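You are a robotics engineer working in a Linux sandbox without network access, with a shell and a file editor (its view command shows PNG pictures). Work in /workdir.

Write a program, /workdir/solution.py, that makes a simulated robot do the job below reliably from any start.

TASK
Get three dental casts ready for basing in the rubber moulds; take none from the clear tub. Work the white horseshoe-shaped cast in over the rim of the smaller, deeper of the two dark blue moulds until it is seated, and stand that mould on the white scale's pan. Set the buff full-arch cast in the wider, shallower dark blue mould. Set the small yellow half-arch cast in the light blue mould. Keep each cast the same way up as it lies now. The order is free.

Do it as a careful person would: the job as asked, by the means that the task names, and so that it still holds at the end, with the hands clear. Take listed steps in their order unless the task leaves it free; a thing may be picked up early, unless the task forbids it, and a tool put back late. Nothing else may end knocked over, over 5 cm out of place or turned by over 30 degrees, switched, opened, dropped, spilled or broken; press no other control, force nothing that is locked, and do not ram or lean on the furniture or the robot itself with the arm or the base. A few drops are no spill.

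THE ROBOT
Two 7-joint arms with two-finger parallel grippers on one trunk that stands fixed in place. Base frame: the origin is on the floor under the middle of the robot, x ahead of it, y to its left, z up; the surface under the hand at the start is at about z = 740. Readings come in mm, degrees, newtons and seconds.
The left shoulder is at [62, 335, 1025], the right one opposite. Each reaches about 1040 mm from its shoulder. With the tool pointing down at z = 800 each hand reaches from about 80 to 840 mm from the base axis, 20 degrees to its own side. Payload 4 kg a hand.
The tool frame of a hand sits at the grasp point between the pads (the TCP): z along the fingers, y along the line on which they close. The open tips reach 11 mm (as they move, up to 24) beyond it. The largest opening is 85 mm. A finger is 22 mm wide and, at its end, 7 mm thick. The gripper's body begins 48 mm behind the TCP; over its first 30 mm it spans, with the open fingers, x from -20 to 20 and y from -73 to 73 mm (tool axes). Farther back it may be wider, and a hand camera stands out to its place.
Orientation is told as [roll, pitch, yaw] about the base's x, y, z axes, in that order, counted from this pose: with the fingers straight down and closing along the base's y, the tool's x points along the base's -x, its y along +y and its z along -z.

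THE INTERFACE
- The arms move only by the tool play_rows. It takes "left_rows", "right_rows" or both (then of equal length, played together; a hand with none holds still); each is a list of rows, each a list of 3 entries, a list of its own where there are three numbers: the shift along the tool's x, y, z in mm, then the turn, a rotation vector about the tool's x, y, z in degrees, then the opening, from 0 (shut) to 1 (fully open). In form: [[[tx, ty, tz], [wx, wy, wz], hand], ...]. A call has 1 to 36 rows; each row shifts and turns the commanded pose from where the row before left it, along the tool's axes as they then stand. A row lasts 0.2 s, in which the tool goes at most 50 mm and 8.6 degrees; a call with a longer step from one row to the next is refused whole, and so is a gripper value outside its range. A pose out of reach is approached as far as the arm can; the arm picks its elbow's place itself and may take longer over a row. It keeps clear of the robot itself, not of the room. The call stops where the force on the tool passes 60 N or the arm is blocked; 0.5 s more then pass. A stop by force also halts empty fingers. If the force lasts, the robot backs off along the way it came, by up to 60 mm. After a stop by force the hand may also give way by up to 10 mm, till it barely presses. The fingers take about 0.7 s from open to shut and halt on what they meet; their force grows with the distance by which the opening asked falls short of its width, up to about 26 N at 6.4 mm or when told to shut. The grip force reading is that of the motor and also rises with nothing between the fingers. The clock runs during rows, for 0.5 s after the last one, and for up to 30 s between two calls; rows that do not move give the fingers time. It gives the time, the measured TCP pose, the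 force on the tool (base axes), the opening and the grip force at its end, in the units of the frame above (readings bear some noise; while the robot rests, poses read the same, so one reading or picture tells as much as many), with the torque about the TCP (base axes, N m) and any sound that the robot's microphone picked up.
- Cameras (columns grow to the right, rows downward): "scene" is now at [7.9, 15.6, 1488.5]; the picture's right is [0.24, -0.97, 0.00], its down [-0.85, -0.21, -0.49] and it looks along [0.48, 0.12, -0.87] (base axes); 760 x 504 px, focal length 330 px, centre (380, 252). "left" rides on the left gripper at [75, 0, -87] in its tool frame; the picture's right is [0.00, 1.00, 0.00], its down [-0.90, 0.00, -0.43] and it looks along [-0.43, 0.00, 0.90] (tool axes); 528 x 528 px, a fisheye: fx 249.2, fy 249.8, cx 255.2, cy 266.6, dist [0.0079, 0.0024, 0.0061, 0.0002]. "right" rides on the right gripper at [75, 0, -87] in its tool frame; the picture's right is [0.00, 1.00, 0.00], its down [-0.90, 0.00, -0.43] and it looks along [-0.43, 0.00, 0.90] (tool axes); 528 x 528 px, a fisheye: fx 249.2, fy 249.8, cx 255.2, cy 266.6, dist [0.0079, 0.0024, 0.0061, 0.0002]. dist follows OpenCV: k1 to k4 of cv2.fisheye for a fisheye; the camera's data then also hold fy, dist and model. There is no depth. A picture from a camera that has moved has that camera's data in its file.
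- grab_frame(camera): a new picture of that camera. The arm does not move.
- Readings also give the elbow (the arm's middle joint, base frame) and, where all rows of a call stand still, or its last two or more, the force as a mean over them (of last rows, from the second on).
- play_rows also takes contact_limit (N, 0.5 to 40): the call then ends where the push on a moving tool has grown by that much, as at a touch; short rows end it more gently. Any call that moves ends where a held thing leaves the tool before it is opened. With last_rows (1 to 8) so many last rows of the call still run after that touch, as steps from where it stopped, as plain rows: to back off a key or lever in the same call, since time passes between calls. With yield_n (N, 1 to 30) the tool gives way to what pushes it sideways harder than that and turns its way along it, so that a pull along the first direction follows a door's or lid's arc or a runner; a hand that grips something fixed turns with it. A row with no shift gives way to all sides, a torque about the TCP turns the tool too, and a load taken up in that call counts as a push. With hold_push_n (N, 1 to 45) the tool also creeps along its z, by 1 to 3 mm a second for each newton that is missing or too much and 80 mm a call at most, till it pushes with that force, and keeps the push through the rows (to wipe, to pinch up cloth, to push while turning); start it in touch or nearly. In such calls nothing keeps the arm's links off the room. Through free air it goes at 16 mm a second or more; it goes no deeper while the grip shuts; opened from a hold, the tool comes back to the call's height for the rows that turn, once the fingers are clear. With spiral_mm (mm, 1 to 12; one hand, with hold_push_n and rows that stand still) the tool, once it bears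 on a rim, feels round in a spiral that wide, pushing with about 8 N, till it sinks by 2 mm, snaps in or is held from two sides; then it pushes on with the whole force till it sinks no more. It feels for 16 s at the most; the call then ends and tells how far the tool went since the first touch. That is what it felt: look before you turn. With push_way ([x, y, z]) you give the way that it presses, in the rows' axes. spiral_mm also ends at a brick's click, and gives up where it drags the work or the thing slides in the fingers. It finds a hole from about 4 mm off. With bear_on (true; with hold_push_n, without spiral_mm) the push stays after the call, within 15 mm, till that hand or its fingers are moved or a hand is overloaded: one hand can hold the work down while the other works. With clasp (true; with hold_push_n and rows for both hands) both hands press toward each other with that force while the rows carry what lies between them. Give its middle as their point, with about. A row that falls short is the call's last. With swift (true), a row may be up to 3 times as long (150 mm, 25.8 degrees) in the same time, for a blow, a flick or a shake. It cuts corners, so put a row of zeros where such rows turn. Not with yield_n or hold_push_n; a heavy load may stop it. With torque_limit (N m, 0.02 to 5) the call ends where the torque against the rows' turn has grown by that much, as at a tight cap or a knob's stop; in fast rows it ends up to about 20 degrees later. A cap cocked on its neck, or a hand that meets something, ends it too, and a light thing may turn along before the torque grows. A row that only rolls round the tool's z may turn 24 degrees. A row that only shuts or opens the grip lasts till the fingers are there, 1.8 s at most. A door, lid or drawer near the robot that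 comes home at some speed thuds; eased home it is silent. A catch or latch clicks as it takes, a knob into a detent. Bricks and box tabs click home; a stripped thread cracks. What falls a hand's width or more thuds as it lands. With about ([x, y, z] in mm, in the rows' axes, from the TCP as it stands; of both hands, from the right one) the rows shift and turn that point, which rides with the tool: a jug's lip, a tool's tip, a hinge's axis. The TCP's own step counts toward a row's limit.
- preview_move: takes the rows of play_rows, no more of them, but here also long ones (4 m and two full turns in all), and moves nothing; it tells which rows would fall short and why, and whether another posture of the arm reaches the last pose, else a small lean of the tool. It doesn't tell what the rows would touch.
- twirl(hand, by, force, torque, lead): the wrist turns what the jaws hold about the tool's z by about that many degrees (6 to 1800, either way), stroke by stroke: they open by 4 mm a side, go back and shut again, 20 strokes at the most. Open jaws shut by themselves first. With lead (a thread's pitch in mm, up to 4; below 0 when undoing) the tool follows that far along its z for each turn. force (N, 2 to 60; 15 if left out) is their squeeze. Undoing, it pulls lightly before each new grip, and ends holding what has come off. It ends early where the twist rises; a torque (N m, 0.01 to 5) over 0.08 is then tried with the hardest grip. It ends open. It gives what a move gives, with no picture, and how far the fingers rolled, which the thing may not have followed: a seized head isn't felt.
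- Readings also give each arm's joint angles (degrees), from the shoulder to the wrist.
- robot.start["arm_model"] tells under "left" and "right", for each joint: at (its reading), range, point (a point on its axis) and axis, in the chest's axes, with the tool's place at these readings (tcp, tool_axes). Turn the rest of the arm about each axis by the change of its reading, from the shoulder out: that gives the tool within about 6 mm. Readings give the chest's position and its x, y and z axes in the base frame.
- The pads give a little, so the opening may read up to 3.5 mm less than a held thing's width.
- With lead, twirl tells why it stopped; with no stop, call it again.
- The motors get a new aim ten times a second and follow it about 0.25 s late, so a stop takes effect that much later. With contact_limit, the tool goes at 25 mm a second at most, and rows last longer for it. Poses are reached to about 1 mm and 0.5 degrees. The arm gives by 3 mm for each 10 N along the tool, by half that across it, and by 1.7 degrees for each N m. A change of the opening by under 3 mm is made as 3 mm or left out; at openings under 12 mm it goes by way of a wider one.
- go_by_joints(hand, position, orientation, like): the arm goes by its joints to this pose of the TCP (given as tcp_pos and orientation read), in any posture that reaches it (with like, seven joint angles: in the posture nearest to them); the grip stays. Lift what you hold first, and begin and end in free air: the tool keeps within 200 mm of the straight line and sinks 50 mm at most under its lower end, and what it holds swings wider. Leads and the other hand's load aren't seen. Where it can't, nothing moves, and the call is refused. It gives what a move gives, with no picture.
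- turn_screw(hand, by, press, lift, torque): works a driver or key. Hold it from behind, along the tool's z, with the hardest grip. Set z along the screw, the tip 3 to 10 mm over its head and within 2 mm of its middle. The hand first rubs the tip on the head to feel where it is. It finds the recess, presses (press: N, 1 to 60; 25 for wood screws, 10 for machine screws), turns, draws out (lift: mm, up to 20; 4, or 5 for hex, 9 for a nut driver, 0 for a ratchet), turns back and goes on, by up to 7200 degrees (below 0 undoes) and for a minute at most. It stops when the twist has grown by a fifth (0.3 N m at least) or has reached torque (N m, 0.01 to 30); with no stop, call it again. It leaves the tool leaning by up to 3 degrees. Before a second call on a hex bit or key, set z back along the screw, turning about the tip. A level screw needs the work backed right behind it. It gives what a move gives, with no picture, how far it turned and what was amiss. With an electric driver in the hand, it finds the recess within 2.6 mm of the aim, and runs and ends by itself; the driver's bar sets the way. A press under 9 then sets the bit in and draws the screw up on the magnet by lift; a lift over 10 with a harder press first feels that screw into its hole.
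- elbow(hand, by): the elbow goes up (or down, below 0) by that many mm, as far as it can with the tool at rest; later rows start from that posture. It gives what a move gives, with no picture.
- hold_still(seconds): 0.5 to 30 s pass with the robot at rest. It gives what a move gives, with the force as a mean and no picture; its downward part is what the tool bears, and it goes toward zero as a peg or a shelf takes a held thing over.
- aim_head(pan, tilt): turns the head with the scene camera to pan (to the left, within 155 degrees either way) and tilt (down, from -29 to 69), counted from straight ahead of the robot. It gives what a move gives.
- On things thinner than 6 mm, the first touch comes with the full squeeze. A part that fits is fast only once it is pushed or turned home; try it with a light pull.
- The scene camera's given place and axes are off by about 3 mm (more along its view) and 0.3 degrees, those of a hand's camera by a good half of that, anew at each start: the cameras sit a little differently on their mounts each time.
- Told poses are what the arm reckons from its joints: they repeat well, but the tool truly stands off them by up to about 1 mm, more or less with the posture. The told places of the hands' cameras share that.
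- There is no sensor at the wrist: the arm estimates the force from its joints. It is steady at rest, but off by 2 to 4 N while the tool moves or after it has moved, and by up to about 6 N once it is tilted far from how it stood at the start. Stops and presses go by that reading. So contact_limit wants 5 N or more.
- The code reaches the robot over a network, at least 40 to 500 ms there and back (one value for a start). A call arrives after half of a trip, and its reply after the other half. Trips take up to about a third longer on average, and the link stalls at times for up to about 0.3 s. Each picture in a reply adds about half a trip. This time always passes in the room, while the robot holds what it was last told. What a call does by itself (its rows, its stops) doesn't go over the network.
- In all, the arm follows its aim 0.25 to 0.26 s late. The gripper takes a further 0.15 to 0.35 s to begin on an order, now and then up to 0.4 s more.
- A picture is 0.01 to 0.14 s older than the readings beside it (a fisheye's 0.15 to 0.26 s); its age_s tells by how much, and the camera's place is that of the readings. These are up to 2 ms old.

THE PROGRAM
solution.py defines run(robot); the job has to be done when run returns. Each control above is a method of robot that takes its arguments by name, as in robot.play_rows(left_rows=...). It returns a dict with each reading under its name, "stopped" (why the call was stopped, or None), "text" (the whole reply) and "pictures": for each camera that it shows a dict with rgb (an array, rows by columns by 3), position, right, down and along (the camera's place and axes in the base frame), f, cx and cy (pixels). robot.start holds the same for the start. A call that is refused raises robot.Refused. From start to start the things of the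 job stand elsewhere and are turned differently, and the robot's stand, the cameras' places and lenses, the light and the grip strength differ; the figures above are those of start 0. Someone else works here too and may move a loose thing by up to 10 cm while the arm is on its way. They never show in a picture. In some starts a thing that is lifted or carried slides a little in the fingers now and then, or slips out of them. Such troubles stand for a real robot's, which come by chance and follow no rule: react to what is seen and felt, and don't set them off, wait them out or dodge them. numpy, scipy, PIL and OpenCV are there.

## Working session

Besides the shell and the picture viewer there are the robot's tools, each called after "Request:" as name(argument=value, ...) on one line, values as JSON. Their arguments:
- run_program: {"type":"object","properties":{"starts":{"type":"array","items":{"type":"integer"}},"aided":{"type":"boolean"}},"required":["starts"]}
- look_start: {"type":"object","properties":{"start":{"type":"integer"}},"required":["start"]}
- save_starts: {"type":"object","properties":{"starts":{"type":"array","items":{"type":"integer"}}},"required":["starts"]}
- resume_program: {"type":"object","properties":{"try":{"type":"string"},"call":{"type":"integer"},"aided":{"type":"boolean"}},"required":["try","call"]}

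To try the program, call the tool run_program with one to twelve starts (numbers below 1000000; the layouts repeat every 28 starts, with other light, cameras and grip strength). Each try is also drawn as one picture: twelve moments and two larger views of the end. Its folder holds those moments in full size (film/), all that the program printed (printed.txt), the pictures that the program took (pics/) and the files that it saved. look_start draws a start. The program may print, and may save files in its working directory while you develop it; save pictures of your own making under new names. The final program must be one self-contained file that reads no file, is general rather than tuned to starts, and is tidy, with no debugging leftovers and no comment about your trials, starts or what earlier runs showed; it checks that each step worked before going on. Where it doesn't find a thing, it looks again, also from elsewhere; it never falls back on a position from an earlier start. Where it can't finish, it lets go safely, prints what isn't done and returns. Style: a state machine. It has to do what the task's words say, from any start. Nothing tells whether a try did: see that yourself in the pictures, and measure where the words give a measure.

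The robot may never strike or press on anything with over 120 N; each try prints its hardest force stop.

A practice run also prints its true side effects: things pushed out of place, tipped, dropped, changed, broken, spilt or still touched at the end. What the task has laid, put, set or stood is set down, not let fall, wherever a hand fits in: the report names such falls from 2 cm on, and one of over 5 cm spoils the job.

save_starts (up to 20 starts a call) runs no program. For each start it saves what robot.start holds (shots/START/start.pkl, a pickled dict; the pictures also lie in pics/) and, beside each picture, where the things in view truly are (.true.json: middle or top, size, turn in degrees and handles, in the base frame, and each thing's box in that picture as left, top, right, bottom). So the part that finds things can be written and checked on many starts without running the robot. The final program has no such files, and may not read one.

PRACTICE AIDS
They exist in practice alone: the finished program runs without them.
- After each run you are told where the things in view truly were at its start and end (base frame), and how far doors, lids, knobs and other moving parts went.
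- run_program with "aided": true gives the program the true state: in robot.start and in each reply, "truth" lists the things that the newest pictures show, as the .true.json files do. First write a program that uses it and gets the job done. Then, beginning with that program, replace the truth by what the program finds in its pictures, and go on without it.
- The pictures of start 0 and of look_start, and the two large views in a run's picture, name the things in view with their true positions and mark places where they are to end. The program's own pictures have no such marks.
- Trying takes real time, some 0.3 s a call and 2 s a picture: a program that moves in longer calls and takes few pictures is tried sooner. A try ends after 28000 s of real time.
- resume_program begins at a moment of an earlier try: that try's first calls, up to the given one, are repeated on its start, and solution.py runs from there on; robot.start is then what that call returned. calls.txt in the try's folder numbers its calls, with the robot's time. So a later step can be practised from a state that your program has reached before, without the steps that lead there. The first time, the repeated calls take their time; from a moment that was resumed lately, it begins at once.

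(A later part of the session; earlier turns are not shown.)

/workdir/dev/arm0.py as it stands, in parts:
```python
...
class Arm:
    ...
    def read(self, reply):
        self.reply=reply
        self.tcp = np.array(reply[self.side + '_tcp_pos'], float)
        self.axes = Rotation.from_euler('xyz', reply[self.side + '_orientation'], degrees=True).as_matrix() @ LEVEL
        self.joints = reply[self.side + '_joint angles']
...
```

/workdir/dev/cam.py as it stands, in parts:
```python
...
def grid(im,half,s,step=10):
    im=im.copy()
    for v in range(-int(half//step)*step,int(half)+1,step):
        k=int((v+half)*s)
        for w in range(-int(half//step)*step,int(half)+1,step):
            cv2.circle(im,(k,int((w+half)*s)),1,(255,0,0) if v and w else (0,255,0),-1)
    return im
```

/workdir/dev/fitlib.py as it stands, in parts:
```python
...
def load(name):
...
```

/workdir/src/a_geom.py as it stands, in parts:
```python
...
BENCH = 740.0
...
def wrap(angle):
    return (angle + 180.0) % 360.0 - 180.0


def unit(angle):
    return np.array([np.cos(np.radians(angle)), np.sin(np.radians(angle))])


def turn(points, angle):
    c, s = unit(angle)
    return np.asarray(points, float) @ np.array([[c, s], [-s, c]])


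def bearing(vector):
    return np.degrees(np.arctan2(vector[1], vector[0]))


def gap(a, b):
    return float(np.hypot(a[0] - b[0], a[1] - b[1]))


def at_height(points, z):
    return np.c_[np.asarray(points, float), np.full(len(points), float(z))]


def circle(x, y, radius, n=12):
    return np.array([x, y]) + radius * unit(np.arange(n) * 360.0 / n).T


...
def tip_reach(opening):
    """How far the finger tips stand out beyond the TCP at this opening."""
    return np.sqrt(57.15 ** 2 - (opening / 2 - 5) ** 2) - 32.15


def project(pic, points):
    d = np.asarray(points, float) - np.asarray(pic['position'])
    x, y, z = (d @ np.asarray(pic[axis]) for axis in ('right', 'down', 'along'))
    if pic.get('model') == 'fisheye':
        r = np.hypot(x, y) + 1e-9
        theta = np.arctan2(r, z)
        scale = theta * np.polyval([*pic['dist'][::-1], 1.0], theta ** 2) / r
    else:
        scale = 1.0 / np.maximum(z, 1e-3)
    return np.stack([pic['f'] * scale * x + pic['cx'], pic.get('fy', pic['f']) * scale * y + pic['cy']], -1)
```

View /workdir/view/a.png

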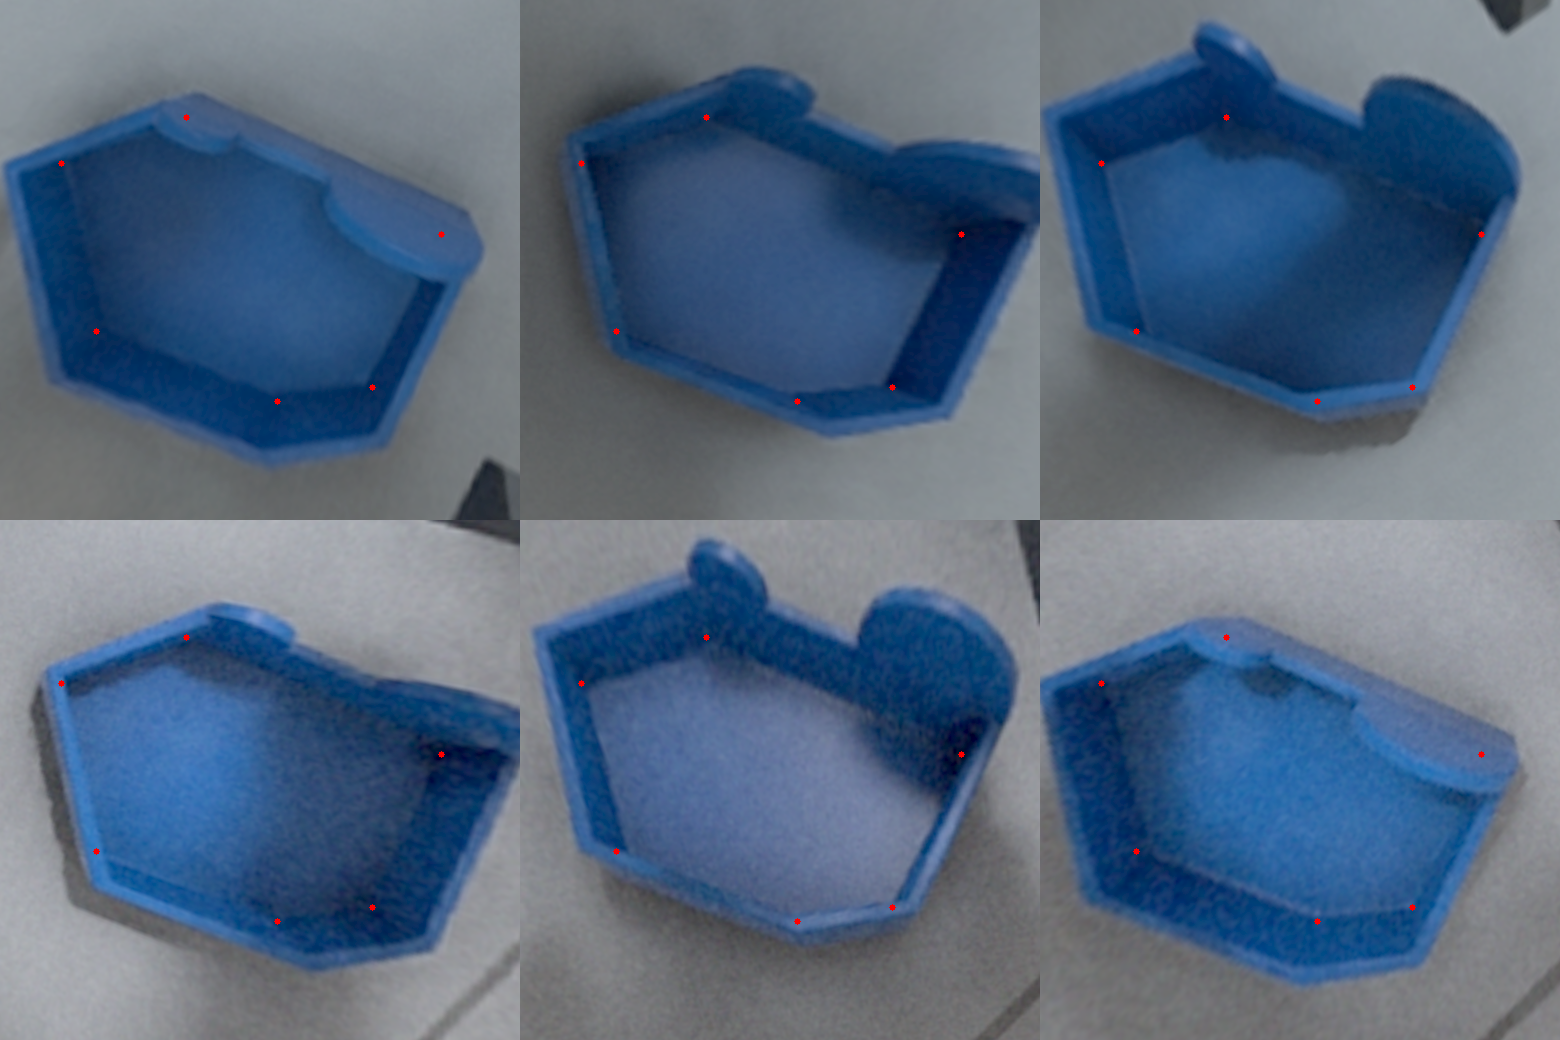

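```bash
cd /workdir && cat > src/b_models.py <<'EOF'

# ---------------------------------------------------------------- the things of the job

class Shape:
    """A thing as convex parts in its own frame (z up from its foot), each drawn in one shade from -1 to 1."""

    def __init__(self, name, cue, outline, height, parts, least_score):
        self.name, self.cue, self.height, self.least_score = name, cue, height, least_score
        self.outline = np.array(outline, float)
        self.radius = float(np.linalg.norm(self.outline, axis=1).max())
        self.points = np.vstack([points for points, _ in parts])
        ends = np.cumsum([len(points) for points, _ in parts])
        self.parts = [(slice(end - len(points), end), shade) for end, (points, shade) in zip(ends, parts)]


def prism(outline, low, high, taper=1.0):
    return np.vstack([at_height(np.array(outline) * taper, low), at_height(outline, high)])


def mirrored(half):
    half = np.array(half, float)
    return np.vstack([half, half[::-1] * [-1, 1]])


def dark_mould(name, half_rim, height):
    rim = mirrored(half_rim)
    return Shape(name, 'blue', rim, height, [(prism(rim, 0, height, 0.925), 1)], 0.5)


def light_mould():
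    rim = np.array([(-45.5, 22.5), (-14.5, 34), (43, 7.5), (26, -30), (3, -33.5), (-37, -18)])
    parts = [(prism(rim, 0, 17, 0.94), 1)]
    along = unit(bearing(rim[2] - rim[1]))
    for middle, z, radius in ((48.5, 19, 15), (7, 18.5, 7)):
        disc = circle(middle, z, radius)
        ear = np.c_[rim[1] + disc[:, :1] * along, disc[:, 1]]
        parts.append((np.vstack([ear, ear + [*turn(3 * along, -90), 0]]), 1))
    return Shape('light blue mould', 'blue', rim, 33, parts, 0.5)


def buff_cast():
    foot = np.array([(-12, 28.5), (2.5, 27), (16, 18.5), (25.5, 1), (30, -18.5), (27, -28.5), (22.5, -29.5),
                     (16, -24.5), (7.5, -14), (-6.5, -20), (-14.5, -23.5), (-25.5, -18.5), (-30.5, -6), (-29, 8),
                     (-20.5, 21.5)])
    teeth = [(-20, -11, 24, 4.8), (-18.5, -3.5, 24.5, 4.8), (-17, 3.5, 24.5, 3.9), (-15, 8.5, 25, 3.4),
             (-10.5, 14, 25.5, 3), (-6.5, 15.5, 27, 2.5), (14.5, 7, 25.5, 3.5), (18, 2, 25.5, 3),
             (20.5, -4, 24.5, 3.4), (22.5, -9.5, 24.5, 3.4), (24, -17, 23.5, 4.8), (26, -24.5, 24.5, 4.3)]
    parts = [(prism(foot[i], 0, 7), 1) for i in ([0, 1, 2, 3, 8, 12, 13, 14], [3, 4, 5, 6, 7, 8], [8, 9, 10, 11, 12])]
    parts += [(prism(circle(x, y, r, 8), 6, z), 1) for x, y, z, r in teeth]
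    return Shape('buff cast', 'yellow', foot, 28, parts, 0.5)


def yellow_cast():
    foot = np.array([(2, 32), (12, 26.5), (14, 17), (12.5, 0), (16, -24.5), (11, -31.5), (-1, -28.5), (-10, -18.5),
                     (-14.5, -9), (-17, 5.5), (-10.5, 24)])
    parts = [(prism(foot[i], 0, 10.5), 1) for i in ([0, 1, 2, 3, 9, 10], [3, 4, 5, 6, 7, 8, 9])]
    teeth = [(-6, 16.5, 20, 4.5), (-9, 1, 20.5, 4), (-6, -14.5, 21, 3)]
    parts.append((np.vstack([prism(circle(x, y, r, 8), 10, z) for x, y, z, r in teeth]), 1))
    return Shape('yellow cast', 'yellow', foot, 22, parts, 0.5)


def white_cast(q=None):
    outer = mirrored([(32.5, 27), (33, 11), (30.5, -3), (24, -15), (13.5, -25)])
    inner = mirrored([(18.5, 28.5), (15.5, 15), (12, 4), (9, -1), (6.5, -4.5)])
    teeth = [(-23.5, 13.5, 4.8), (-22.6, 2.9, 4.8), (-19.1, -4.2, 3.4), (-11.5, -16.2, 3), (-6.6, -18.9, 2.3),
             (25.3, 13.5, 4.8), (24, 4.2, 4.8), (21.8, -3.8, 3.4), (17.8, -10.4, 3.4), (13.8, -16.2, 3),
             (8.5, -18.9, 2.3), (4, -19.8, 2.3)]
    return None


def scale():
    body = [(-85, -128), (85, -128), (85, 92), (-85, 92)]
    display = [(-30, -116), (30, -116), (30, -92), (-30, -92)]
    parts = [(at_height(body, 18), 1), (at_height(display, 18), 0.3), (at_height(circle(55, -104, 9), 19), -1)]
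    return Shape('scale', 'relief', body, 18, parts, 0.3)

EOF
cat > src/c_vision.py <<'EOF'

# ---------------------------------------------------------------- seeing

def hand_boxes(opening):
    """The fingers and the palm as boxes in the tool frame: (x, y, z) ranges."""
    tip, half = tip_reach(opening), opening / 2
    boxes = []
    for side in (1, -1):
        boxes += [((-11, 11), (side * half, side * (half + 7)), (tip - 12, tip)),
                  ((-11, 11), (side * half, side * (half + 14)), (tip - 38, tip - 12)),
                  ((-20, 20), (side * (half - 4), side * (half + 31)), (tip - 70, tip - 42))]
    return boxes + [((-22, 22), (-50, 50), (-78, -58))]


def box_points(box, pitch):
    axes = [np.linspace(a, b, int(abs(b - a) / pitch) + 2) for a, b in box]
    return np.stack(np.meshgrid(*axes), -1).reshape(-1, 3)


class Photo:
    """A picture with the mask of what is neither the robot's own hand nor outside the lens."""

    def __init__(self, pic, arm=None):
        self.pic = pic
        self.eye = np.array(pic['position'], float)
        self.rgb = pic['rgb'].astype(np.float32)
        self.clear = np.zeros(self.rgb.shape[:2], np.uint8)
        if arm is None:
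            self.clear[3:-3, 3:-3] = 255
            return
        cv2.circle(self.clear, (round(pic['cx']), round(pic['cy'])), round(1.03 * pic['f']), 255, -1)
        self.clear[round(pic['cy'] + 0.56 * pic['f']):] = 0
        for box in hand_boxes(arm.width):
            corners = project(pic, arm.tcp + box_points(box, 12) @ arm.axes.T)
            cv2.fillConvexPoly(self.clear, cv2.convexHull(corners.round().astype(np.int32)), 0)
        self.clear = cv2.erode(self.clear, np.ones((7, 7), np.uint8))


class Patch:
    """A square of a photo, resampled as it falls on a level plane: columns along x, rows along y."""

    def __init__(self, photo, middle, z, half, density):
        self.eye, self.z, self.density = photo.eye, z, density
        self.size = int(2 * half * density)
        self.corner = np.array(middle[:2], float) - half
        x, y = np.meshgrid(*(c + np.arange(self.size) / density for c in self.corner))
        uv = project(photo.pic, np.stack([x, y, np.full_like(x, z)], -1)).astype(np.float32)
        self.rgb = cv2.remap(photo.rgb, uv, None, cv2.INTER_CUBIC).clip(1, 255)
        self.clear = cv2.remap(photo.clear, uv, None, cv2.INTER_NEAREST).astype(np.float32) / 255
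        depth = self.eye[2] - z
        spread = (x - self.eye[0]) ** 2 + (y - self.eye[1]) ** 2 + depth ** 2
        self.weight = (self.clear * photo.pic['f'] * depth / spread).astype(np.float32)

    def blur(self, image, mm):
        return cv2.GaussianBlur(image, (0, 0), mm * self.density)

    def mean(self, image, mm):
        """The local mean over the clear pixels."""
        return self.blur(image * self.clear, mm) / (self.blur(self.clear, mm) + 1e-4)

    def cue(self, kind):
        """How much each pixel speaks for a blue or yellow thing, or stands out from its neighbours: -1 to 1."""
        if kind == 'relief':
            light = np.log(self.rgb.mean(2))
            return np.tanh((self.mean(light, 0.5) - self.mean(light, 2.5)) / 0.06)
        r, g, b = cv2.split(self.blur(self.rgb, 0.5))
        blue, yellow = (b - r) / (b + r + 10), (g - b) / (g + b + 10)
        grey = (np.abs(blue) < 0.2) & (self.clear > 0)
        if grey.sum() < 50:
            grey = np.ones_like(grey)
        if kind == 'blue':
            return np.clip((blue - np.median(blue[grey]) - 0.15) / 0.1, -1, 1)
        return np.clip((yellow - np.median(yellow[grey]) - 0.06) / 0.05, -1, 1)

    def pixels(self, points):
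        ray = points - self.eye
        spot = self.eye[:2] + ray[:, :2] * ((self.z - self.eye[2]) / ray[:, 2])[:, None]
        return (spot - self.corner) * self.density

    def draw(self, shape, pose):
        """The shape at pose (x, y, z of its foot, yaw) as this patch would show it."""
        points = np.c_[turn(shape.points[:, :2], pose[3]), shape.points[:, 2]] + pose[:3]
        pixels = (16 * self.pixels(points)).round().astype(np.int32)
        image = np.full((self.size, self.size), 128, np.uint8)
        for part, shade in shape.parts:
            cv2.fillConvexPoly(image, cv2.convexHull(pixels[part]), int(128 + 127 * shade), cv2.LINE_AA, 4)
        return image.astype(np.float32) - 128

    def edges(self, image):
        return image - self.blur(image, 3.0)


def climb(merit, start, steps, halvings=3):
    """Pattern search for the greatest merit."""
    best, value = np.array(start, float), merit(start)
    for scale_down in range(halvings + 1):
        for _ in range(12):
            before = value
            for move in np.diag(steps)[np.nonzero(steps)] / 2 ** scale_down:
                for trial in (best + move, best - move):
                    trial_value = merit(trial)
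                    if trial_value > value:
                        best, value = trial, trial_value
                        break
            if value == before:
                break
    return best


def locate(shape, photos, guess, shift, swing=180.0, density=1.0):
    """Fits the shape within `shift` mm and `swing` degrees of the guess. Gives its pose and a score up to 1."""
    guess = np.array(guess, float)
    margin = int(shift * density)
    half = shape.radius + 0.6 * shape.height + 8 + shift
    patches = [Patch(photo, guess, guess[2] + 0.6 * shape.height, half, density) for photo in photos]
    patches.sort(key=lambda patch: -patch.weight.mean())
    patches = [patch for patch in patches[:3] if patch.weight.mean() > 0.4 * patches[0].weight.mean()]
    if not patches:
        return guess, 0.0
    cues = [patch.cue(shape.cue) for patch in patches]
    cues = [(cue - patch.mean(cue, 8.0)) * patch.weight for patch, cue in zip(patches, cues)]
    fields = [patch.edges(cue) for patch, cue in zip(patches, cues)]

    def merit(pose):
        return sum(float(np.vdot(patch.draw(shape, pose), field)) for patch, field in zip(patches, fields))

    def score(pose):
        drawn = [patch.edges(patch.draw(shape, pose)) for patch in patches]
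        found = sum(float(np.vdot(image, cue)) for image, cue in zip(drawn, cues))
        seen = sum(float(np.vdot(np.abs(image), patch.weight)) for image, patch in zip(drawn, patches))
        whole = max(float(np.abs(image).sum() * patch.weight.max()) for image, patch in zip(drawn, patches))
        return found / max(seen, 0.4 * whole, 1e-6)

    starts = []
    core = np.s_[margin:patches[0].size - margin]
    for yaw in guess[3] + np.arange(-swing, swing + 1, min(7.5, 350 / shape.radius)):
        pose = np.array([*guess[:3], yaw])
        match = sum(cv2.matchTemplate(field, patch.draw(shape, pose)[core, core], cv2.TM_CCORR)
                    for patch, field in zip(patches, fields))
        _, value, _, where = cv2.minMaxLoc(match)
        pose[:2] += (np.array(where) - margin) / density
        starts.append((value, pose))
    starts.sort(key=lambda start: -start[0])
    rivals = [pose for _, pose in starts if abs(wrap(pose[3] - starts[0][1][3])) > 25][:1]
    fits = [climb(merit, pose, [1.0, 1.0, 0.0, 3.0]) for pose in [starts[0][1]] + rivals]
    pose = max(fits, key=merit)
    pose[3] = wrap(pose[3])
    return pose, score(pose)

EOF
cat > dev/vt.py <<'EOF'
import sys,pickle,glob,time,types; sys.path.insert(0,'dev')
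exec(''.join(open(f).read() for f in ['src/a_geom.py','src/b_models.py','src/c_vision.py']))
def fakearm(p,w=85):
    z=0.9*p['along']-0.43*p['down']; z/=np.linalg.norm(z); y=np.array(p['right']); x=np.cross(y,z)
    A=np.c_[x,y,z]; return types.SimpleNamespace(tcp=p['position']-A@[75,0,-87],axes=A,width=w)
CAL={'004_start16left':(-1.4,1.3,-1),'004_start12left':(2,.2,-1.8),'004_start12right':(2.9,.8,1.2),'004_start1left':(.3,-.3,.8),'004_start1right':(2.5,1.8,.8)}
def close(name,cal=True):
    import fitlib; out=[]
    for n,p,pose in fitlib.load(name):
        ph=Photo(p,fakearm(p)); 
        if cal:
            c=CAL[n]; h=-p['down'].copy(); h[2]=0; h/=np.linalg.norm(h); off=c[0]*h+c[1]*np.array([-h[1],h[0],0])+[0,0,c[2]]
            p=dict(p,position=p['position']-off); ph.pic=p; ph.eye=p['position']
        out.append((n,ph,pose))
    return out
def survey(f):
    D=pickle.load(open(f,'rb')); T={}
    for d in D:
        for t in d['truth']: T[t['name']]=t
    P=[Photo(d['pic'],None if d['cam']=='scene' else types.SimpleNamespace(tcp=d['tcp'],axes=d['axes'],width=85)) for d in D]
    return P,T
if __name__=='__main__':
    S={'medium':dark_mould('m',[(25.5,37.5),(38,30.5),(41,-2),(24,-28),(0,-37)],28),'large':dark_mould('l',[(30,44),(45,36),(48,-2.5),(29,-33),(0,-44)],20),'small':light_mould(),'buff':buff_cast(),'numb':yellow_cast()}
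    for k,sh in S.items():
        E=[];t=time.time()
        for n,ph,pose in close(k):
            p,s=locate(sh,[ph],pose+[6,-5,0,50],20,density=1.5)
            o=[locate(o,[ph],pose+[6,-5,0,50],20,density=1)[1] for kk,o in S.items() if o.cue==sh.cue and o is not sh]
            E.append([*(p-pose)[:2],wrap(p[3]-pose[3]),s,max(o)])
        E=np.array(E); print(k,len(E),'maxerr',np.abs(E[:,:3]).max(0).round(1),'rms',E[:,:3].std(0).round(2),'score',E[:,3].min().round(2),E[:,3].mean().round(2),'other',E[:,4].max().round(2),'t',(time.time()-t)/len(E))
    P,T=survey('runs/009_start25/survey.pkl')
    im=P[2].rgb.copy(); im[P[2].clear==0]+=[80,0,0]; cv2.imwrite('view/a.png',im.clip(0,255).astype(np.uint8)[...,::-1])
EOF
python3 dev/vt.py
```

```text
medium 9 maxerr [0.5 0.8 0.7] rms [0.28 0.17 0.34] score 0.62 0.69 other 0.36 t 0.2620341247982449
large 11 maxerr [1.6 0.5 0.5] rms [0.44 0.28 0.24] score 0.65 0.71 other 0.4 t 0.2628483772277832
small 31 maxerr [2.1 1.5 1. ] rms [0.54 0.64 0.39] score 0.66 0.72 other 0.36 t 0.263360692608741
buff 18 maxerr [1.  1.2 1.2] rms [0.23 0.35 0.5 ] score 0.44 0.54 other 0.29 t 0.14782100253634983
numb 18 maxerr [1.  0.8 1.2] rms [0.41 0.33 0.52] score 0.55 0.62 other 0.24 t 0.14712565475040013
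```

View /workdir/view/a.png

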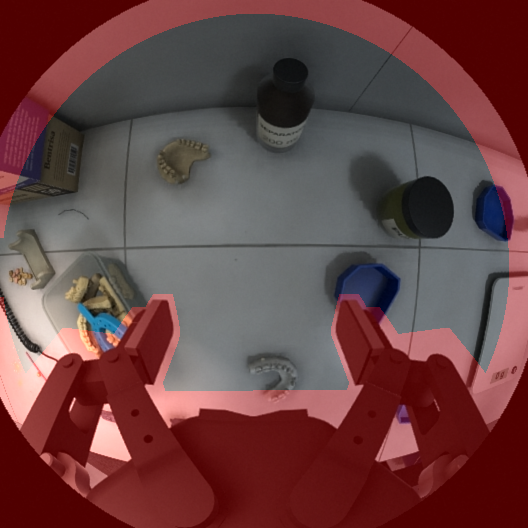

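```bash
cd /workdir && sed -i 's/round(1.03 \* pic/round(1.12 * pic/' src/c_vision.py && cat > dev/wt.py <<'EOF'
exec(open('dev/vt.py').read().split("if __name__")[0])
def white(q):
    outer=mirrored(q[:10].reshape(5,2)); inner=mirrored(q[10:20].reshape(5,2))
    zb,zr,fo,fi,halo,ring,sh,sb,sr,sg,st=q[20:31]
    teeth=q[31:].reshape(-1,4)
    d=(outer-inner); d/=np.linalg.norm(d,axis=1)[:,None]
    def band(a,b,z0,z1,s): return [(prism(np.vstack([a[i:i+2],b[i:i+2]]),z0,z1),s/10) for i in range(len(a)-1)]
    parts=band(outer+halo*d,inner-halo*d,0,zb-2,sh)+band(outer,inner,zb,zb,sb)
    parts+=band(outer-fo*d,inner+fi*d,zr,zr,sr)
    parts+=[(prism(circle(x,y,r+ring,8),z-5,z-2),sg/10) for x,y,z,r in teeth]
    parts+=[(at_height(circle(x,y,r-1,8),z),st/10) for x,y,z,r in teeth]
    return Shape('white','relief',np.vstack([outer,inner[::-1]]),24,parts,.2)
q0=np.array([32.5,27,33,11,30.5,-3,24,-15,13.5,-25, 18.5,28.5,15.5,15,12,4,9,-1,6.5,-4.5, 6,15,5,4,2,1,-5,0,3,-7,7,
 -23.5,13.5,22,4.8,-22.6,2.9,22,4.8,-19.1,-4.2,22,3.4,-11.5,-16.2,23,3,-6.6,-18.9,23,2.3,25.3,13.5,22,4.8,24,4.2,22,4.8,21.8,-3.8,22,3.4,17.8,-10.4,22,3.4,13.8,-16.2,23,3,8.5,-18.9,23,2.3,4,-19.8,23,2.3],float)
if __name__=='__main__':
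    V=close('white'); PA=[Patch(ph,pose,754,52,1.5) for n,ph,pose in V]; C=[(lambda c:(c-p.mean(c,8))*p.clear)(p.cue('relief')) for p in PA]
    poses=[v[2].copy() for v in V]
    def ncc(i,sh,pose):
        T=PA[i].edges(PA[i].draw(sh,pose)); return np.vdot(T,C[i])/np.sqrt(np.vdot(T,T)+1)
    q=q0.copy()
    for it in range(2):
        sh=white(q)
        for i in range(len(V)): poses[i]=climb(lambda p:ncc(i,sh,p)-0.5*((p-V[i][2])**2).sum(),poses[i],[.5,.5,0,1],1)
        def f(q):
            sh=white(np.r_[q[:26],q[26:31].clip(-10,10),q[31:]]); return np.mean([ncc(i,sh,poses[i]) for i in range(len(V))])-0.01*((q-q0)**2).sum()
        print(f(q)); 
        for st in (1,.5):
            for rep in range(2):
                v=f(q)
                for j in range(len(q)):
                    for sg in (st,-st):
                        y=q.copy(); y[j]+=sg; w=f(y)
                        if w>v: q,v=y,w; break
        print(v,q.tolist(),flush=True)
    print(np.mean([p-v[2] for p,v in zip(poses,V)],0))
    np.save('dev/wq.npy',q); sh=white(q)
    ims=[np.vstack([(C[i]*120+128),PA[i].edges(PA[i].draw(sh,poses[i]))+128]) for i in (0,3,6,9,12,15,18,20)]
    cv2.imwrite('view/a.png',cv2.resize(np.hstack(ims).clip(0,255).astype(np.uint8),None,fx=1.25,fy=1.25))
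EOF
time python3 dev/wt.py
```

```text
19.026601791381836
34.53262008666992 [31.0, 25.5, 32.0, 11.0, 29.0, -4.0, 23.5, -14.5, 11.5, -26.0, 19.5, 28.5, 16.5, 16.0, 13.0, 4.0, 10.0, -1.5, 6.5, -5.5, 8.5, 16.5, 3.5, 4.0, 4.0, 0.0, -6.5, 3.0, 0.5, -4.5, 4.5, -24.5, 14.0, 21.5, 5.8, -23.1, 3.4, 22.0, 5.8, -19.1, -4.2, 21.5, 3.4, -12.5, -16.7, 22.5, 3.0, -7.1, -20.4, 23.5, 2.3, 25.8, 14.5, 22.0, 5.8, 24.0, 4.2, 21.5, 5.8, 20.8, -3.8, 21.5, 3.4, 17.3, -9.9, 21.5, 3.4, 14.3, -16.2, 23.5, 3.0, 9.0, -19.4, 23.5, 2.8, 4.0, -21.8, 23.5, 2.3]
36.54912628173828
38.46495635986328 [31.0, 25.5, 32.0, 11.0, 29.0, -4.0, 23.5, -14.5, 12.0, -26.0, 19.0, 28.0, 16.5, 16.0, 13.0, 4.5, 9.5, -2.0, 7.0, -5.5, 8.5, 14.5, 5.5, 4.0, 4.0, 0.0, -4.5, 5.5, 1.0, -3.0, 5.5, -25.0, 14.0, 22.0, 5.8, -23.6, 3.4, 22.0, 5.8, -18.6, -4.2, 22.0, 2.9, -13.0, -17.2, 22.5, 3.0, -7.6, -20.4, 23.0, 2.3, 25.8, 14.5, 21.5, 5.8, 24.0, 4.2, 21.5, 5.8, 20.3, -3.8, 21.0, 3.4, 16.8, -9.9, 21.0, 3.4, 14.3, -16.2, 23.5, 3.0, 8.5, -19.4, 23.0, 2.3, 3.5, -21.8, 23.5, 2.3]
[-0.29761905  0.51190476  0.         -0.33333333]
real	0m10.109s
user	0m10.153s
sys	0m0.144s
```

View /workdir/view/a.png

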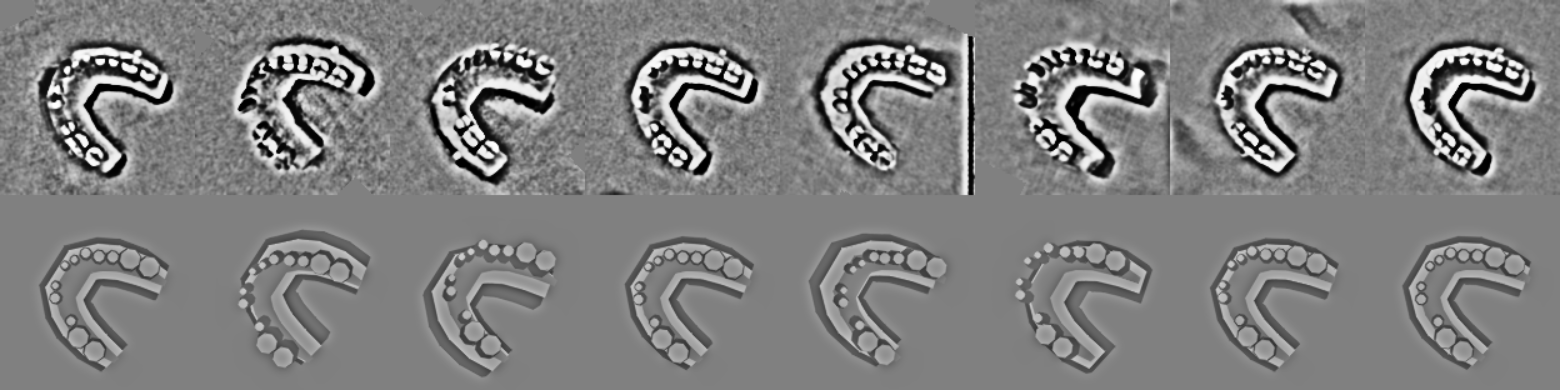

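```bash
cd /workdir && python3 - <<'EOF'
s=open('src/b_models.py').read()
a=s.index('def white_cast'); b=s.index('def scale()')
s=s[:a]+'''def white_cast():
    """White on a white bench, so drawn by its shading: dark flanks, a bright base and bright crowns."""
    outer = mirrored([(31, 26), (32, 11.5), (29, -3.5), (23.5, -14), (12, -25.5)])
    inner = mirrored([(19, 28.5), (16.5, 16.5), (13, 5), (9.5, -1.5), (7, -5)])
    teeth = [(-25, 14.5, 22, 5.8), (-23.6, 4, 22, 5.8), (-18.6, -3.7, 22, 3), (-13, -16.7, 22.5, 3),
             (-7.6, -20, 23, 2.3), (25.5, 15, 21.5, 5.8), (23.7, 4.7, 21.5, 5.8), (20, -3.3, 21, 3.4),
             (16.5, -9.4, 21, 3.4), (14, -15.7, 23.5, 3), (8.2, -19, 23, 2.3), (3.2, -21.3, 23.5, 2.3)]
    across = (outer - inner) / np.linalg.norm(outer - inner, axis=1)[:, None]
    ends = np.zeros_like(outer)
    ends[[0, -1], 1] = 3

    def band(a, b, low, high, shade):
        return [(prism(np.vstack([a[i:i + 2], b[i:i + 2]]), low, high), shade) for i in range(len(a) - 1)]

    parts = band(outer + 4 * across + ends, inner - 4 * across + ends, 0, 6.5, -0.7)
    parts += band(outer, inner, 8.5, 8.5, 0.85) + band(outer - 5.5 * across, inner + 4 * across, 14.5, 14.5, 0.15)
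    parts += [(prism(circle(x, y, r, 8), z - 5, z - 2), -0.5) for x, y, z, r in teeth]
    parts += [(at_height(circle(x, y, r - 1, 8), z), 0.85) for x, y, z, r in teeth]
    return Shape('white cast', 'relief', np.vstack([outer + 2 * across, inner[::-1]]), 24, parts, 0.2)


'''+s[b:]
s=s.replace('''    return Shape('buff cast',''','''    parts.append((np.vstack([prism(circle(x, y, 3, 8), 6, 17) for x, y in ((-6.5, 16.5), (4, 17), (14, 8))]), 1))
    return Shape('buff cast',''')
s+='''
WHITE, BUFF, YELLOW, LIGHT, SCALE = white_cast(), buff_cast(), yellow_cast(), light_mould(), scale()
DEEP = dark_mould('deep mould', [(25.5, 37.5), (38, 30.5), (41, -2), (24, -28), (0, -37)], 28)
WIDE = dark_mould('wide mould', [(30, 44), (45, 36), (48, -2.5), (29, -33), (0, -44)], 20)

'''
open('src/b_models.py','w').write(s)
s=open('dev/vt.py').read().split("if __name__")[0]
s+='''TN={WHITE:'white lower cast',BUFF:'buff upper cast',YELLOW:'numbered yellow part cast',DEEP:'medium base former',WIDE:'large base former',LIGHT:'small base former',SCALE:'kitchen scale pan'}
def tpose(T,sh):
    t=T[TN[sh]]
    return np.array([*t['top'][:2],740,t['yaw']]) if sh is SCALE else np.array([*t['centre'][:2],t['foot_top_z'][0],t['yaw']],float)
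'''
open('dev/vt.py','w').write(s)
EOF
cat > dev/t1.py <<'EOF'
exec(open('dev/vt.py').read())
for k,sh in (('white',WHITE),('buff',BUFF)):
    E=[];t=time.time()
    for n,ph,pose in close(k):
        p,s=locate(sh,[ph],pose+[6,-5,0,50],20,density=1.5)
        E.append([*(p-pose)[:2],wrap(p[3]-pose[3]),s,locate(sh,[ph],pose+[-90,0,0,50],20,density=1)[1]])
    E=np.array(E); print(k,len(E),'maxerr',np.abs(E[:,:3]).max(0).round(1),'rms',E[:,:3].std(0).round(2),'score',E[:,3].min().round(2),E[:,3].mean().round(2),'other',E[:,4].max().round(2),'t',(time.time()-t)/len(E))
for f in sorted(glob.glob('runs/009*/survey.pkl')):
    P,T=survey(f); print(f)
    for sh in TN:
        pose=tpose(T,sh); t=time.time()
        p,s=locate(sh,P,pose+[6,-5,0,50],20,density=0.5 if sh is SCALE else 1)
        print('  ',sh.name,(p-pose)[:2].round(1),round(wrap(p[3]-pose[3]),1),round(s,2),'t',round(time.time()-t,2))
EOF
python3 dev/t1.py
```

```text
white 21 maxerr [0.8 0.3 1. ] rms [0.2  0.18 0.45] score 0.43 0.51 other 0.05 t 0.19580537932259695
buff 18 maxerr [1.  1.2 1.2] rms [0.23 0.36 0.49] score 0.46 0.54 other 0.06 t 0.1646728648079766
runs/009_start13/survey.pkl
   white cast [2.9 3.2] 0.5 0.28 t 0.22
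   buff cast [2.  3.9] 0.5 0.36 t 0.19
   yellow cast [-0.6  0.8] 0.5 0.35 t 0.1
   deep mould [1.5 2.9] -0.7 0.56 t 0.18
   wide mould [3.  3.2] 2.1 0.4 t 0.22
   light blue mould [1.8 2. ] -0.1 0.59 t 0.21
   scale [1.4 1.2] 0.2 0.28 t 0.55
runs/009_start25/survey.pkl
   white cast [0.5 0.2] -0.2 0.41 t 0.22
   buff cast [0.9 0.9] 0.1 0.39 t 0.14
   yellow cast [0.5 1.2] 0.1 0.52 t 0.1
   deep mould [0.8 1.1] 0.8 0.59 t 0.19
   wide mould [-0.2  2.1] -0.2 0.5 t 0.16
   light blue mould [-0.2  0.9] 1.0 0.54 t 0.22
   scale [-0.2  0.1] -0.2 0.36 t 0.55
runs/009_start26/survey.pkl
   white cast [1.1 0.8] -0.6 0.25 t 0.22
   buff cast [ 1.5 -0.5] -0.2 0.35 t 0.13
   yellow cast [0.6 0. ] -1.4 0.41 t 0.15
   deep mould [0.4 0.2] -0.7 0.46 t 0.19
   wide mould [-0.1  3.6] 0.5 0.43 t 0.16
   light blue mould [-0.4  2.8] 0.6 0.62 t 0.15
   scale [-1.4  3.1] -0.2 0.37 t 0.55
runs/009_start3/survey.pkl
   white cast [0.9 0.4] -0.2 0.46 t 0.08
   buff cast [-0.1  0.4] 0.1 0.36 t 0.21
   yellow cast [0.6 0.9] 0.5 0.5 t 0.15
   deep mould [-0.1  0.5] 0.8 0.45 t 0.19
   wide mould [-1.   2.2] -0.6 0.47 t 0.24
   light blue mould [0.1 0.4] 0.6 0.47 t 0.21
   scale [-1.1  0.1] -0.2 0.31 t 0.56
```

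```bash
cd /workdir && python3 - <<'EOF'
s=open('src/b_models.py').read()
a=s.index('def scale()'); b=s.index('WHITE, BUFF')
s=s[:a]+'''def scale():
    """Known by its display, which is the origin, and its tare button."""
    display = [(-30, -12), (30, -12), (30, 12), (-30, 12)]
    parts = [(at_height(display, 18), -0.7), (at_height(circle(55, 0, 9), 19), -1)]
    return Shape('scale', 'relief', [(-85, -24), (85, -24), (85, 196), (-85, 196)], 18, parts, 0.25)


'''+s[b:]
s=s.replace("self.radius = float(np.linalg.norm(self.outline, axis=1).max())\n        self.points = np.vstack([points for points, _ in parts])\n","self.points = np.vstack([points for points, _ in parts])\n        self.radius = float(np.linalg.norm(self.points[:, :2], axis=1).max())\n")
s=s.replace("1)], 0.5)","1)], 0.3)").replace("parts, 0.5)","parts, 0.25)").replace("24, parts, 0.2)","24, parts, 0.17)")
open('src/b_models.py','w').write(s)
s=open('dev/vt.py').read()
s=s.replace("np.array([*t['top'][:2],740,t['yaw']])","np.array([*(np.array(t['top'][:2])+turn([0,-104],t['yaw'])),740,t['yaw']])").replace("'src/c_vision.py'","'src/c_vision.py','src/d_bench.py'")
open('dev/vt.py','w').write(s)
EOF
cat > src/d_bench.py <<'EOF'

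class Bench:
    """What a set of photos tells about the bench: where each thing may be, and how high the clutter stands."""

    MIDDLE, HALF, DENSITY = (640.0, 80.0), 480.0, 0.5

    def __init__(self, photos):
        self.photos = photos
        self.patches = [Patch(photo, self.MIDDLE, BENCH + 15, self.HALF, self.DENSITY) for photo in photos]
        self.grid = self.patches[0]
        self.blue = self.fuse(lambda patch: patch.cue('blue').clip(0, 1))
        self.yellow = self.fuse(lambda patch: patch.cue('yellow').clip(0, 1))
        self.dark = self.fuse(lambda patch: patch.rgb.max(2) < 0.6 * self.bench_light(patch))
        self.tub = self.find_tub()
        self.heights = self.carve()

    def fuse(self, measure):
        weights = [patch.weight ** 2 for patch in self.patches]
        return sum(measure(patch) * w for patch, w in zip(self.patches, weights)) / (sum(weights) + 1e-3)

    @staticmethod
    def bench_light(patch):
        return np.percentile(patch.rgb.mean(2)[patch.weight > 0.3 * patch.weight.max()], 65)

    def cells(self, points):
        cells = ((np.asarray(points)[..., :2] - self.grid.corner) * self.DENSITY).round().astype(int)
        cells = cells.clip(0, self.grid.size - 1)
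        return cells[..., 1], cells[..., 0]

    def peaks(self, field, spread, floor, count):
        field, found = self.grid.blur(field.astype(np.float32), spread), []
        while len(found) < count:
            _, value, _, where = cv2.minMaxLoc(field)
            if value < floor:
                break
            found.append(self.grid.corner + np.array(where) / self.DENSITY)
            cv2.circle(field, where, int(45 * self.DENSITY), 0, -1)
        return found

    def find_tub(self):
        """The tub is the one heap of yellow scraps that has something blue in it."""
        yellow, blue = self.grid.blur(self.yellow, 35), self.grid.blur(self.blue, 35)
        heap = self.peaks(np.minimum(yellow, 6 * blue) * (blue < 0.6 * yellow), 10, 0.2, 1)
        return heap[0] if heap else None

    def carve(self):
        """A cell counts as filled up to the height at which all photos still show something dark or coloured."""
        heights = np.zeros((self.grid.size // 2,) * 2, np.float32)
        for z in (12, 24, 36, 50, 64, 78, 95, 115, 135):
            solid, seen = 0.0, 0.0
            for photo in self.photos:
                patch = Patch(photo, self.MIDDLE, BENCH + z - 6, self.HALF, self.DENSITY / 2)
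                top, low = patch.rgb.max(2), patch.rgb.min(2)
                around = cv2.medianBlur(top.astype(np.uint8), 45)
                solid += ((top < 0.62 * around) | (top - low > 0.3 * top + 6)) * patch.clear
                seen += patch.clear
            heights[(solid > 0.74 * seen) & (seen >= 2)] = z
        return cv2.resize(cv2.medianBlur(heights, 3), None, fx=2, fy=2, interpolation=cv2.INTER_NEAREST)

    @staticmethod
    def corners(patch):
        """Strong where the shading changes in every direction, as on teeth, and not along lines."""
        light = np.log(patch.rgb.mean(2))
        light = np.clip(patch.mean(light, 1.5) - patch.mean(light, 6), -0.15, 0.15)
        return np.sqrt(cv2.cornerMinEigenVal(light, 9).clip(0))

    @staticmethod
    def green(patch):
        r, g, b = cv2.split(patch.blur(patch.rgb, 2))
        tint = np.log(g / np.sqrt(r * b))
        return (tint - patch.mean(tint, 40)).clip(0, 0.08) * (np.abs(np.log(r / b)) < 0.25)

    def spots(self, shape):
        """Places worth a closer comparison with the shape."""
        plain = 1 - cv2.dilate(np.maximum(np.maximum(self.yellow, self.blue), self.dark), np.ones((5, 5)))
        if shape is SCALE:
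            spots = self.peaks(self.fuse(self.green) * (1 - self.yellow), 12, 0.005, 4)
        elif shape is WHITE:
            spots = self.peaks(self.fuse(self.corners) * plain, 16, 0, 9)
        elif shape.cue == 'blue':
            spots = self.peaks(self.blue, 20, 0.15, 10)
        else:
            spots = self.peaks(self.yellow, 14, 0.2, 10)
        return [spot for spot in spots if not self.in_tub(spot)]

    def in_tub(self, point):
        return self.tub is not None and gap(point, self.tub) < TUB_RADIUS

EOF
sed -i 's/^UP = .*/&\nTUB_RADIUS = 90.0/' src/a_geom.py
cat > dev/t2.py <<'EOF'
exec(open('dev/vt.py').read())
ims=[]
for f in sorted(glob.glob(sys.argv[1]+'/survey.pkl')):
    P,T=survey(f); t=time.time(); B=Bench(P); pan=np.array(T['kitchen scale pan']['top'][:2]); print(f,round(time.time()-t,1),'tub',B.tub is not None and B.tub-pan-[45,666])
    im=np.dstack([B.fuse(lambda p:p.rgb[...,i]) for i in range(3)]).clip(0,255).astype(np.uint8)
    for sh in TN:
        pose=tpose(T,sh); t=time.time(); R=[]
        for sp in B.spots(sh):
            p,s=locate(sh,P,[*sp,740,0],30,density=0.75)
            R.append(('*' if gap(p,pose)<8 and abs(wrap(p[3]-pose[3]))<8 else '')+'%.2f'%s)
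        print('  ',sh.name,' '.join(R),'t',round(time.time()-t,1))
    h=cv2.applyColorMap((B.heights*1.8).astype(np.uint8),cv2.COLORMAP_JET)[...,::-1].copy(); h[B.heights==0]=im[B.heights==0]
    ims.append(np.vstack([im[:,50:440],h[:,50:440]]))
cv2.imwrite('view/a.png',np.hstack(ims[:4])[...,::-1])
EOF
python3 dev/t2.py 'runs/009*'
```

```text
runs/009_start13/survey.pkl 0.7 tub [15. 18.]
   white cast *0.28 0.12 0.08 0.12 0.08 0.08 0.09 t 1.2
   buff cast *0.36 0.14 0.12 0.12 0.11 t 0.6
   yellow cast 0.19 *0.36 0.15 0.21 0.11 t 0.4
   deep mould 0.17 *0.55 0.20 0.15 0.08 0.10 0.14 0.07 0.17 0.27 t 1.5
   wide mould *0.42 0.19 0.17 0.23 *0.41 0.13 0.18 0.13 0.09 0.18 t 1.8
   light blue mould 0.22 0.22 *0.60 0.18 0.22 0.19 0.20 0.22 0.19 0.23 t 1.6
   scale *0.31 0.15 0.13 0.18 t 0.9
runs/009_start25/survey.pkl 0.7 tub [27. 42.]
   white cast 0.13 *0.40 *0.40 0.12 0.12 0.09 0.06 0.11 t 1.4
   buff cast *0.39 0.19 0.12 0.16 t 0.5
   yellow cast 0.21 *0.52 0.10 0.17 t 0.4
   deep mould 0.26 *0.57 0.18 0.23 0.19 0.22 0.17 0.18 0.19 t 1.2
   wide mould *0.49 0.21 0.17 0.22 0.10 *0.49 *0.47 0.12 0.21 t 1.4
   light blue mould 0.21 0.21 *0.55 0.19 0.20 0.14 0.19 0.13 0.19 t 1.2
   scale *0.18 0.13 0.10 0.15 t 0.9
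runs/009_start26/survey.pkl 0.7 tub [19. 20.]
   white cast *0.25 0.16 0.07 0.07 0.06 0.11 0.12 t 1.2
   buff cast 0.12 *0.33 0.13 0.15 0.12 0.12 t 0.5
   yellow cast 0.12 0.19 0.13 *0.43 0.12 0.19 t 0.4
   deep mould 0.27 *0.46 0.24 0.19 0.16 0.18 0.14 0.15 0.16 t 0.9
   wide mould *0.44 0.17 0.19 0.21 0.13 0.11 0.14 0.13 *0.43 t 1.1
   light blue mould 0.18 0.21 *0.63 0.18 0.16 0.19 0.19 0.22 0.16 t 1.0
   scale 0.19 0.11 *0.21 0.22 t 0.7
runs/009_start3/survey.pkl 0.6 tub [49. 42.]
   white cast 0.10 *0.47 0.09 0.07 0.09 0.12 0.08 0.06 t 1.3
   buff cast *0.36 0.17 0.26 0.13 0.13 0.13 0.13 t 0.8
   yellow cast 0.19 *0.51 0.16 0.10 0.13 0.13 0.13 t 0.7
   deep mould 0.20 *0.44 0.23 0.19 0.07 0.12 0.28 0.12 0.28 t 1.3
   wide mould *0.47 0.17 0.20 0.22 0.14 0.25 0.17 0.20 0.07 t 1.6
   light blue mould 0.17 0.19 *0.49 0.16 0.13 0.15 0.22 0.15 0.14 t 1.4
   scale *0.31 0.20 0.15 0.13 t 0.8
```

View /workdir/view/a.png

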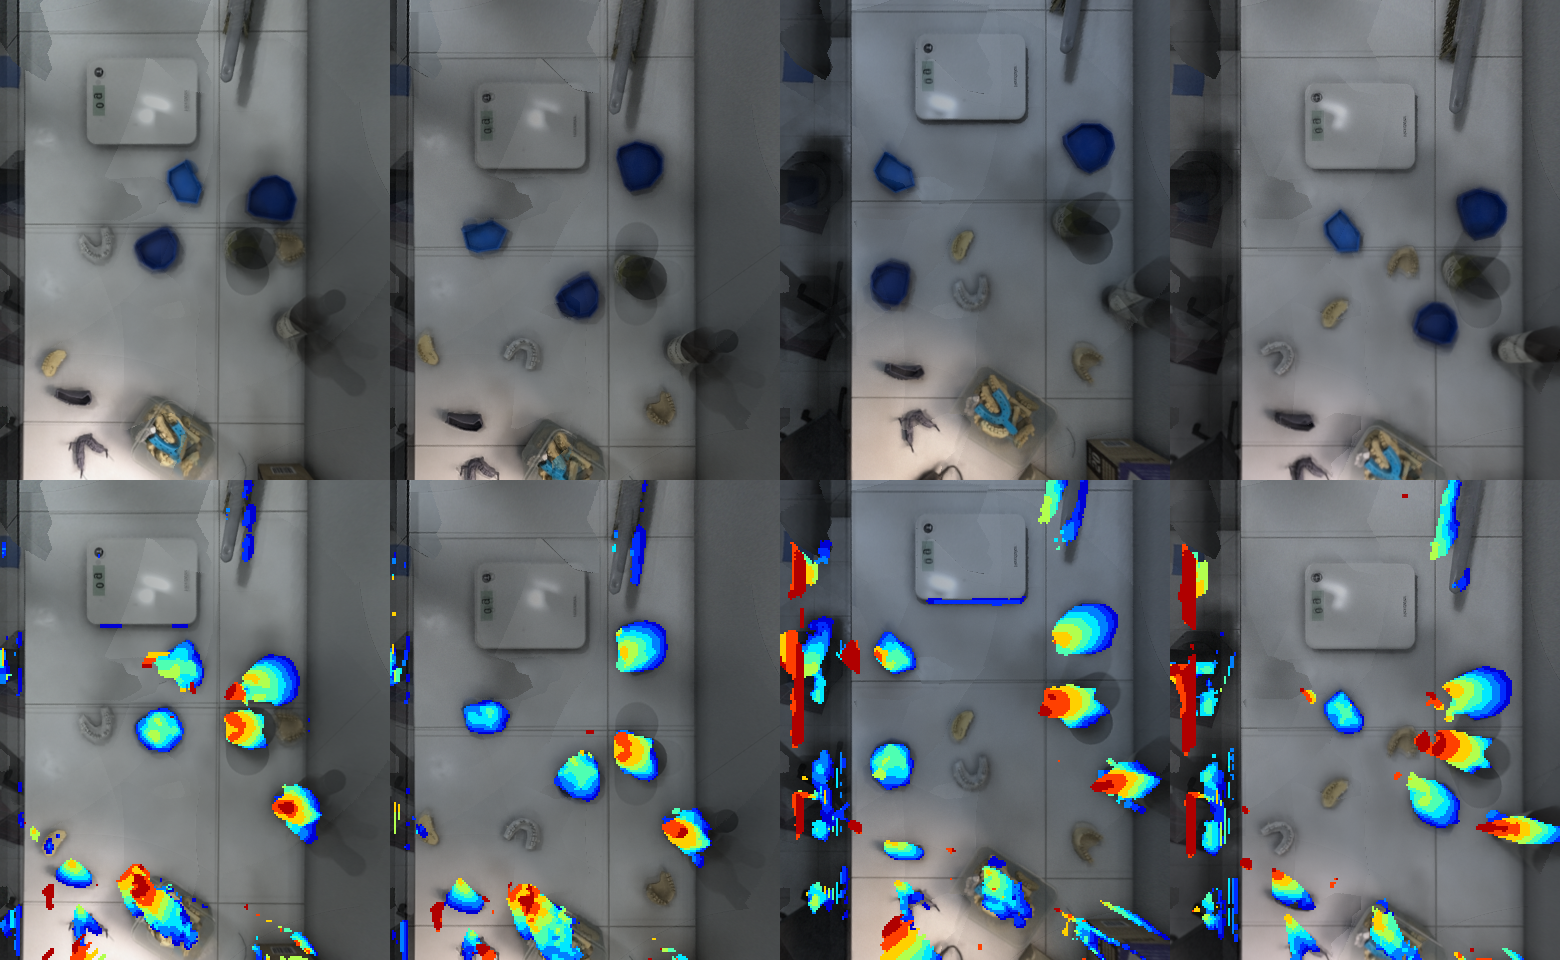

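```bash
cd /workdir && ls runs/007_start2/film; python3 - <<'EOF'
import sys,pickle; sys.path.insert(0,'dev')
exec(open('src/a_geom.py').read())
ims=[]
for s,side in ((10,'right'),(15,'right'),(23,'left')):
    d=pickle.load(open(f'shots/{s}/start.pkl','rb')); p=d['pictures']['scene']
    A=Rotation.from_euler('xyz',d[side+'_orientation'],degrees=True).as_matrix()@np.diag([-1.,1,-1]); t=np.array(d[side+'_tcp_pos'])
    c=project(p,t+A@[20,0,-100]).astype(int); h=65; k=4
    im=cv2.copyMakeBorder(p['rgb'],h,h,h,h,0)[c[1]:c[1]+2*h,c[0]:c[0]+2*h]; im=cv2.resize((255*(im/255.)**.5).astype(np.uint8),None,fx=k,fy=k,interpolation=cv2.INTER_CUBIC)
    for q,col in (([75,0,-87],(255,0,0)),([0,0,0],(0,255,0)),([75,25,-87],(255,255,0)),([75,-25,-87],(255,255,0)),([100,0,-87],(0,255,255)),([80,0,-200],(255,0,255))):
        u=(project(p,t+A@q)-c+h+.5)*k; cv2.circle(im,tuple(u.astype(int)),3,col,-1)
    ims.append(im)
cv2.imwrite('view/a.png',np.hstack(ims)[...,::-1])
EOF
```

```text
00_0s.png
01_8s.png
02_22s.png
03_27s.png
04_35s.png
05_46s.png
06_54s.png
07_67s.png
08_72s.png
09_78s.png
10_91s.png
11_91s.png
```

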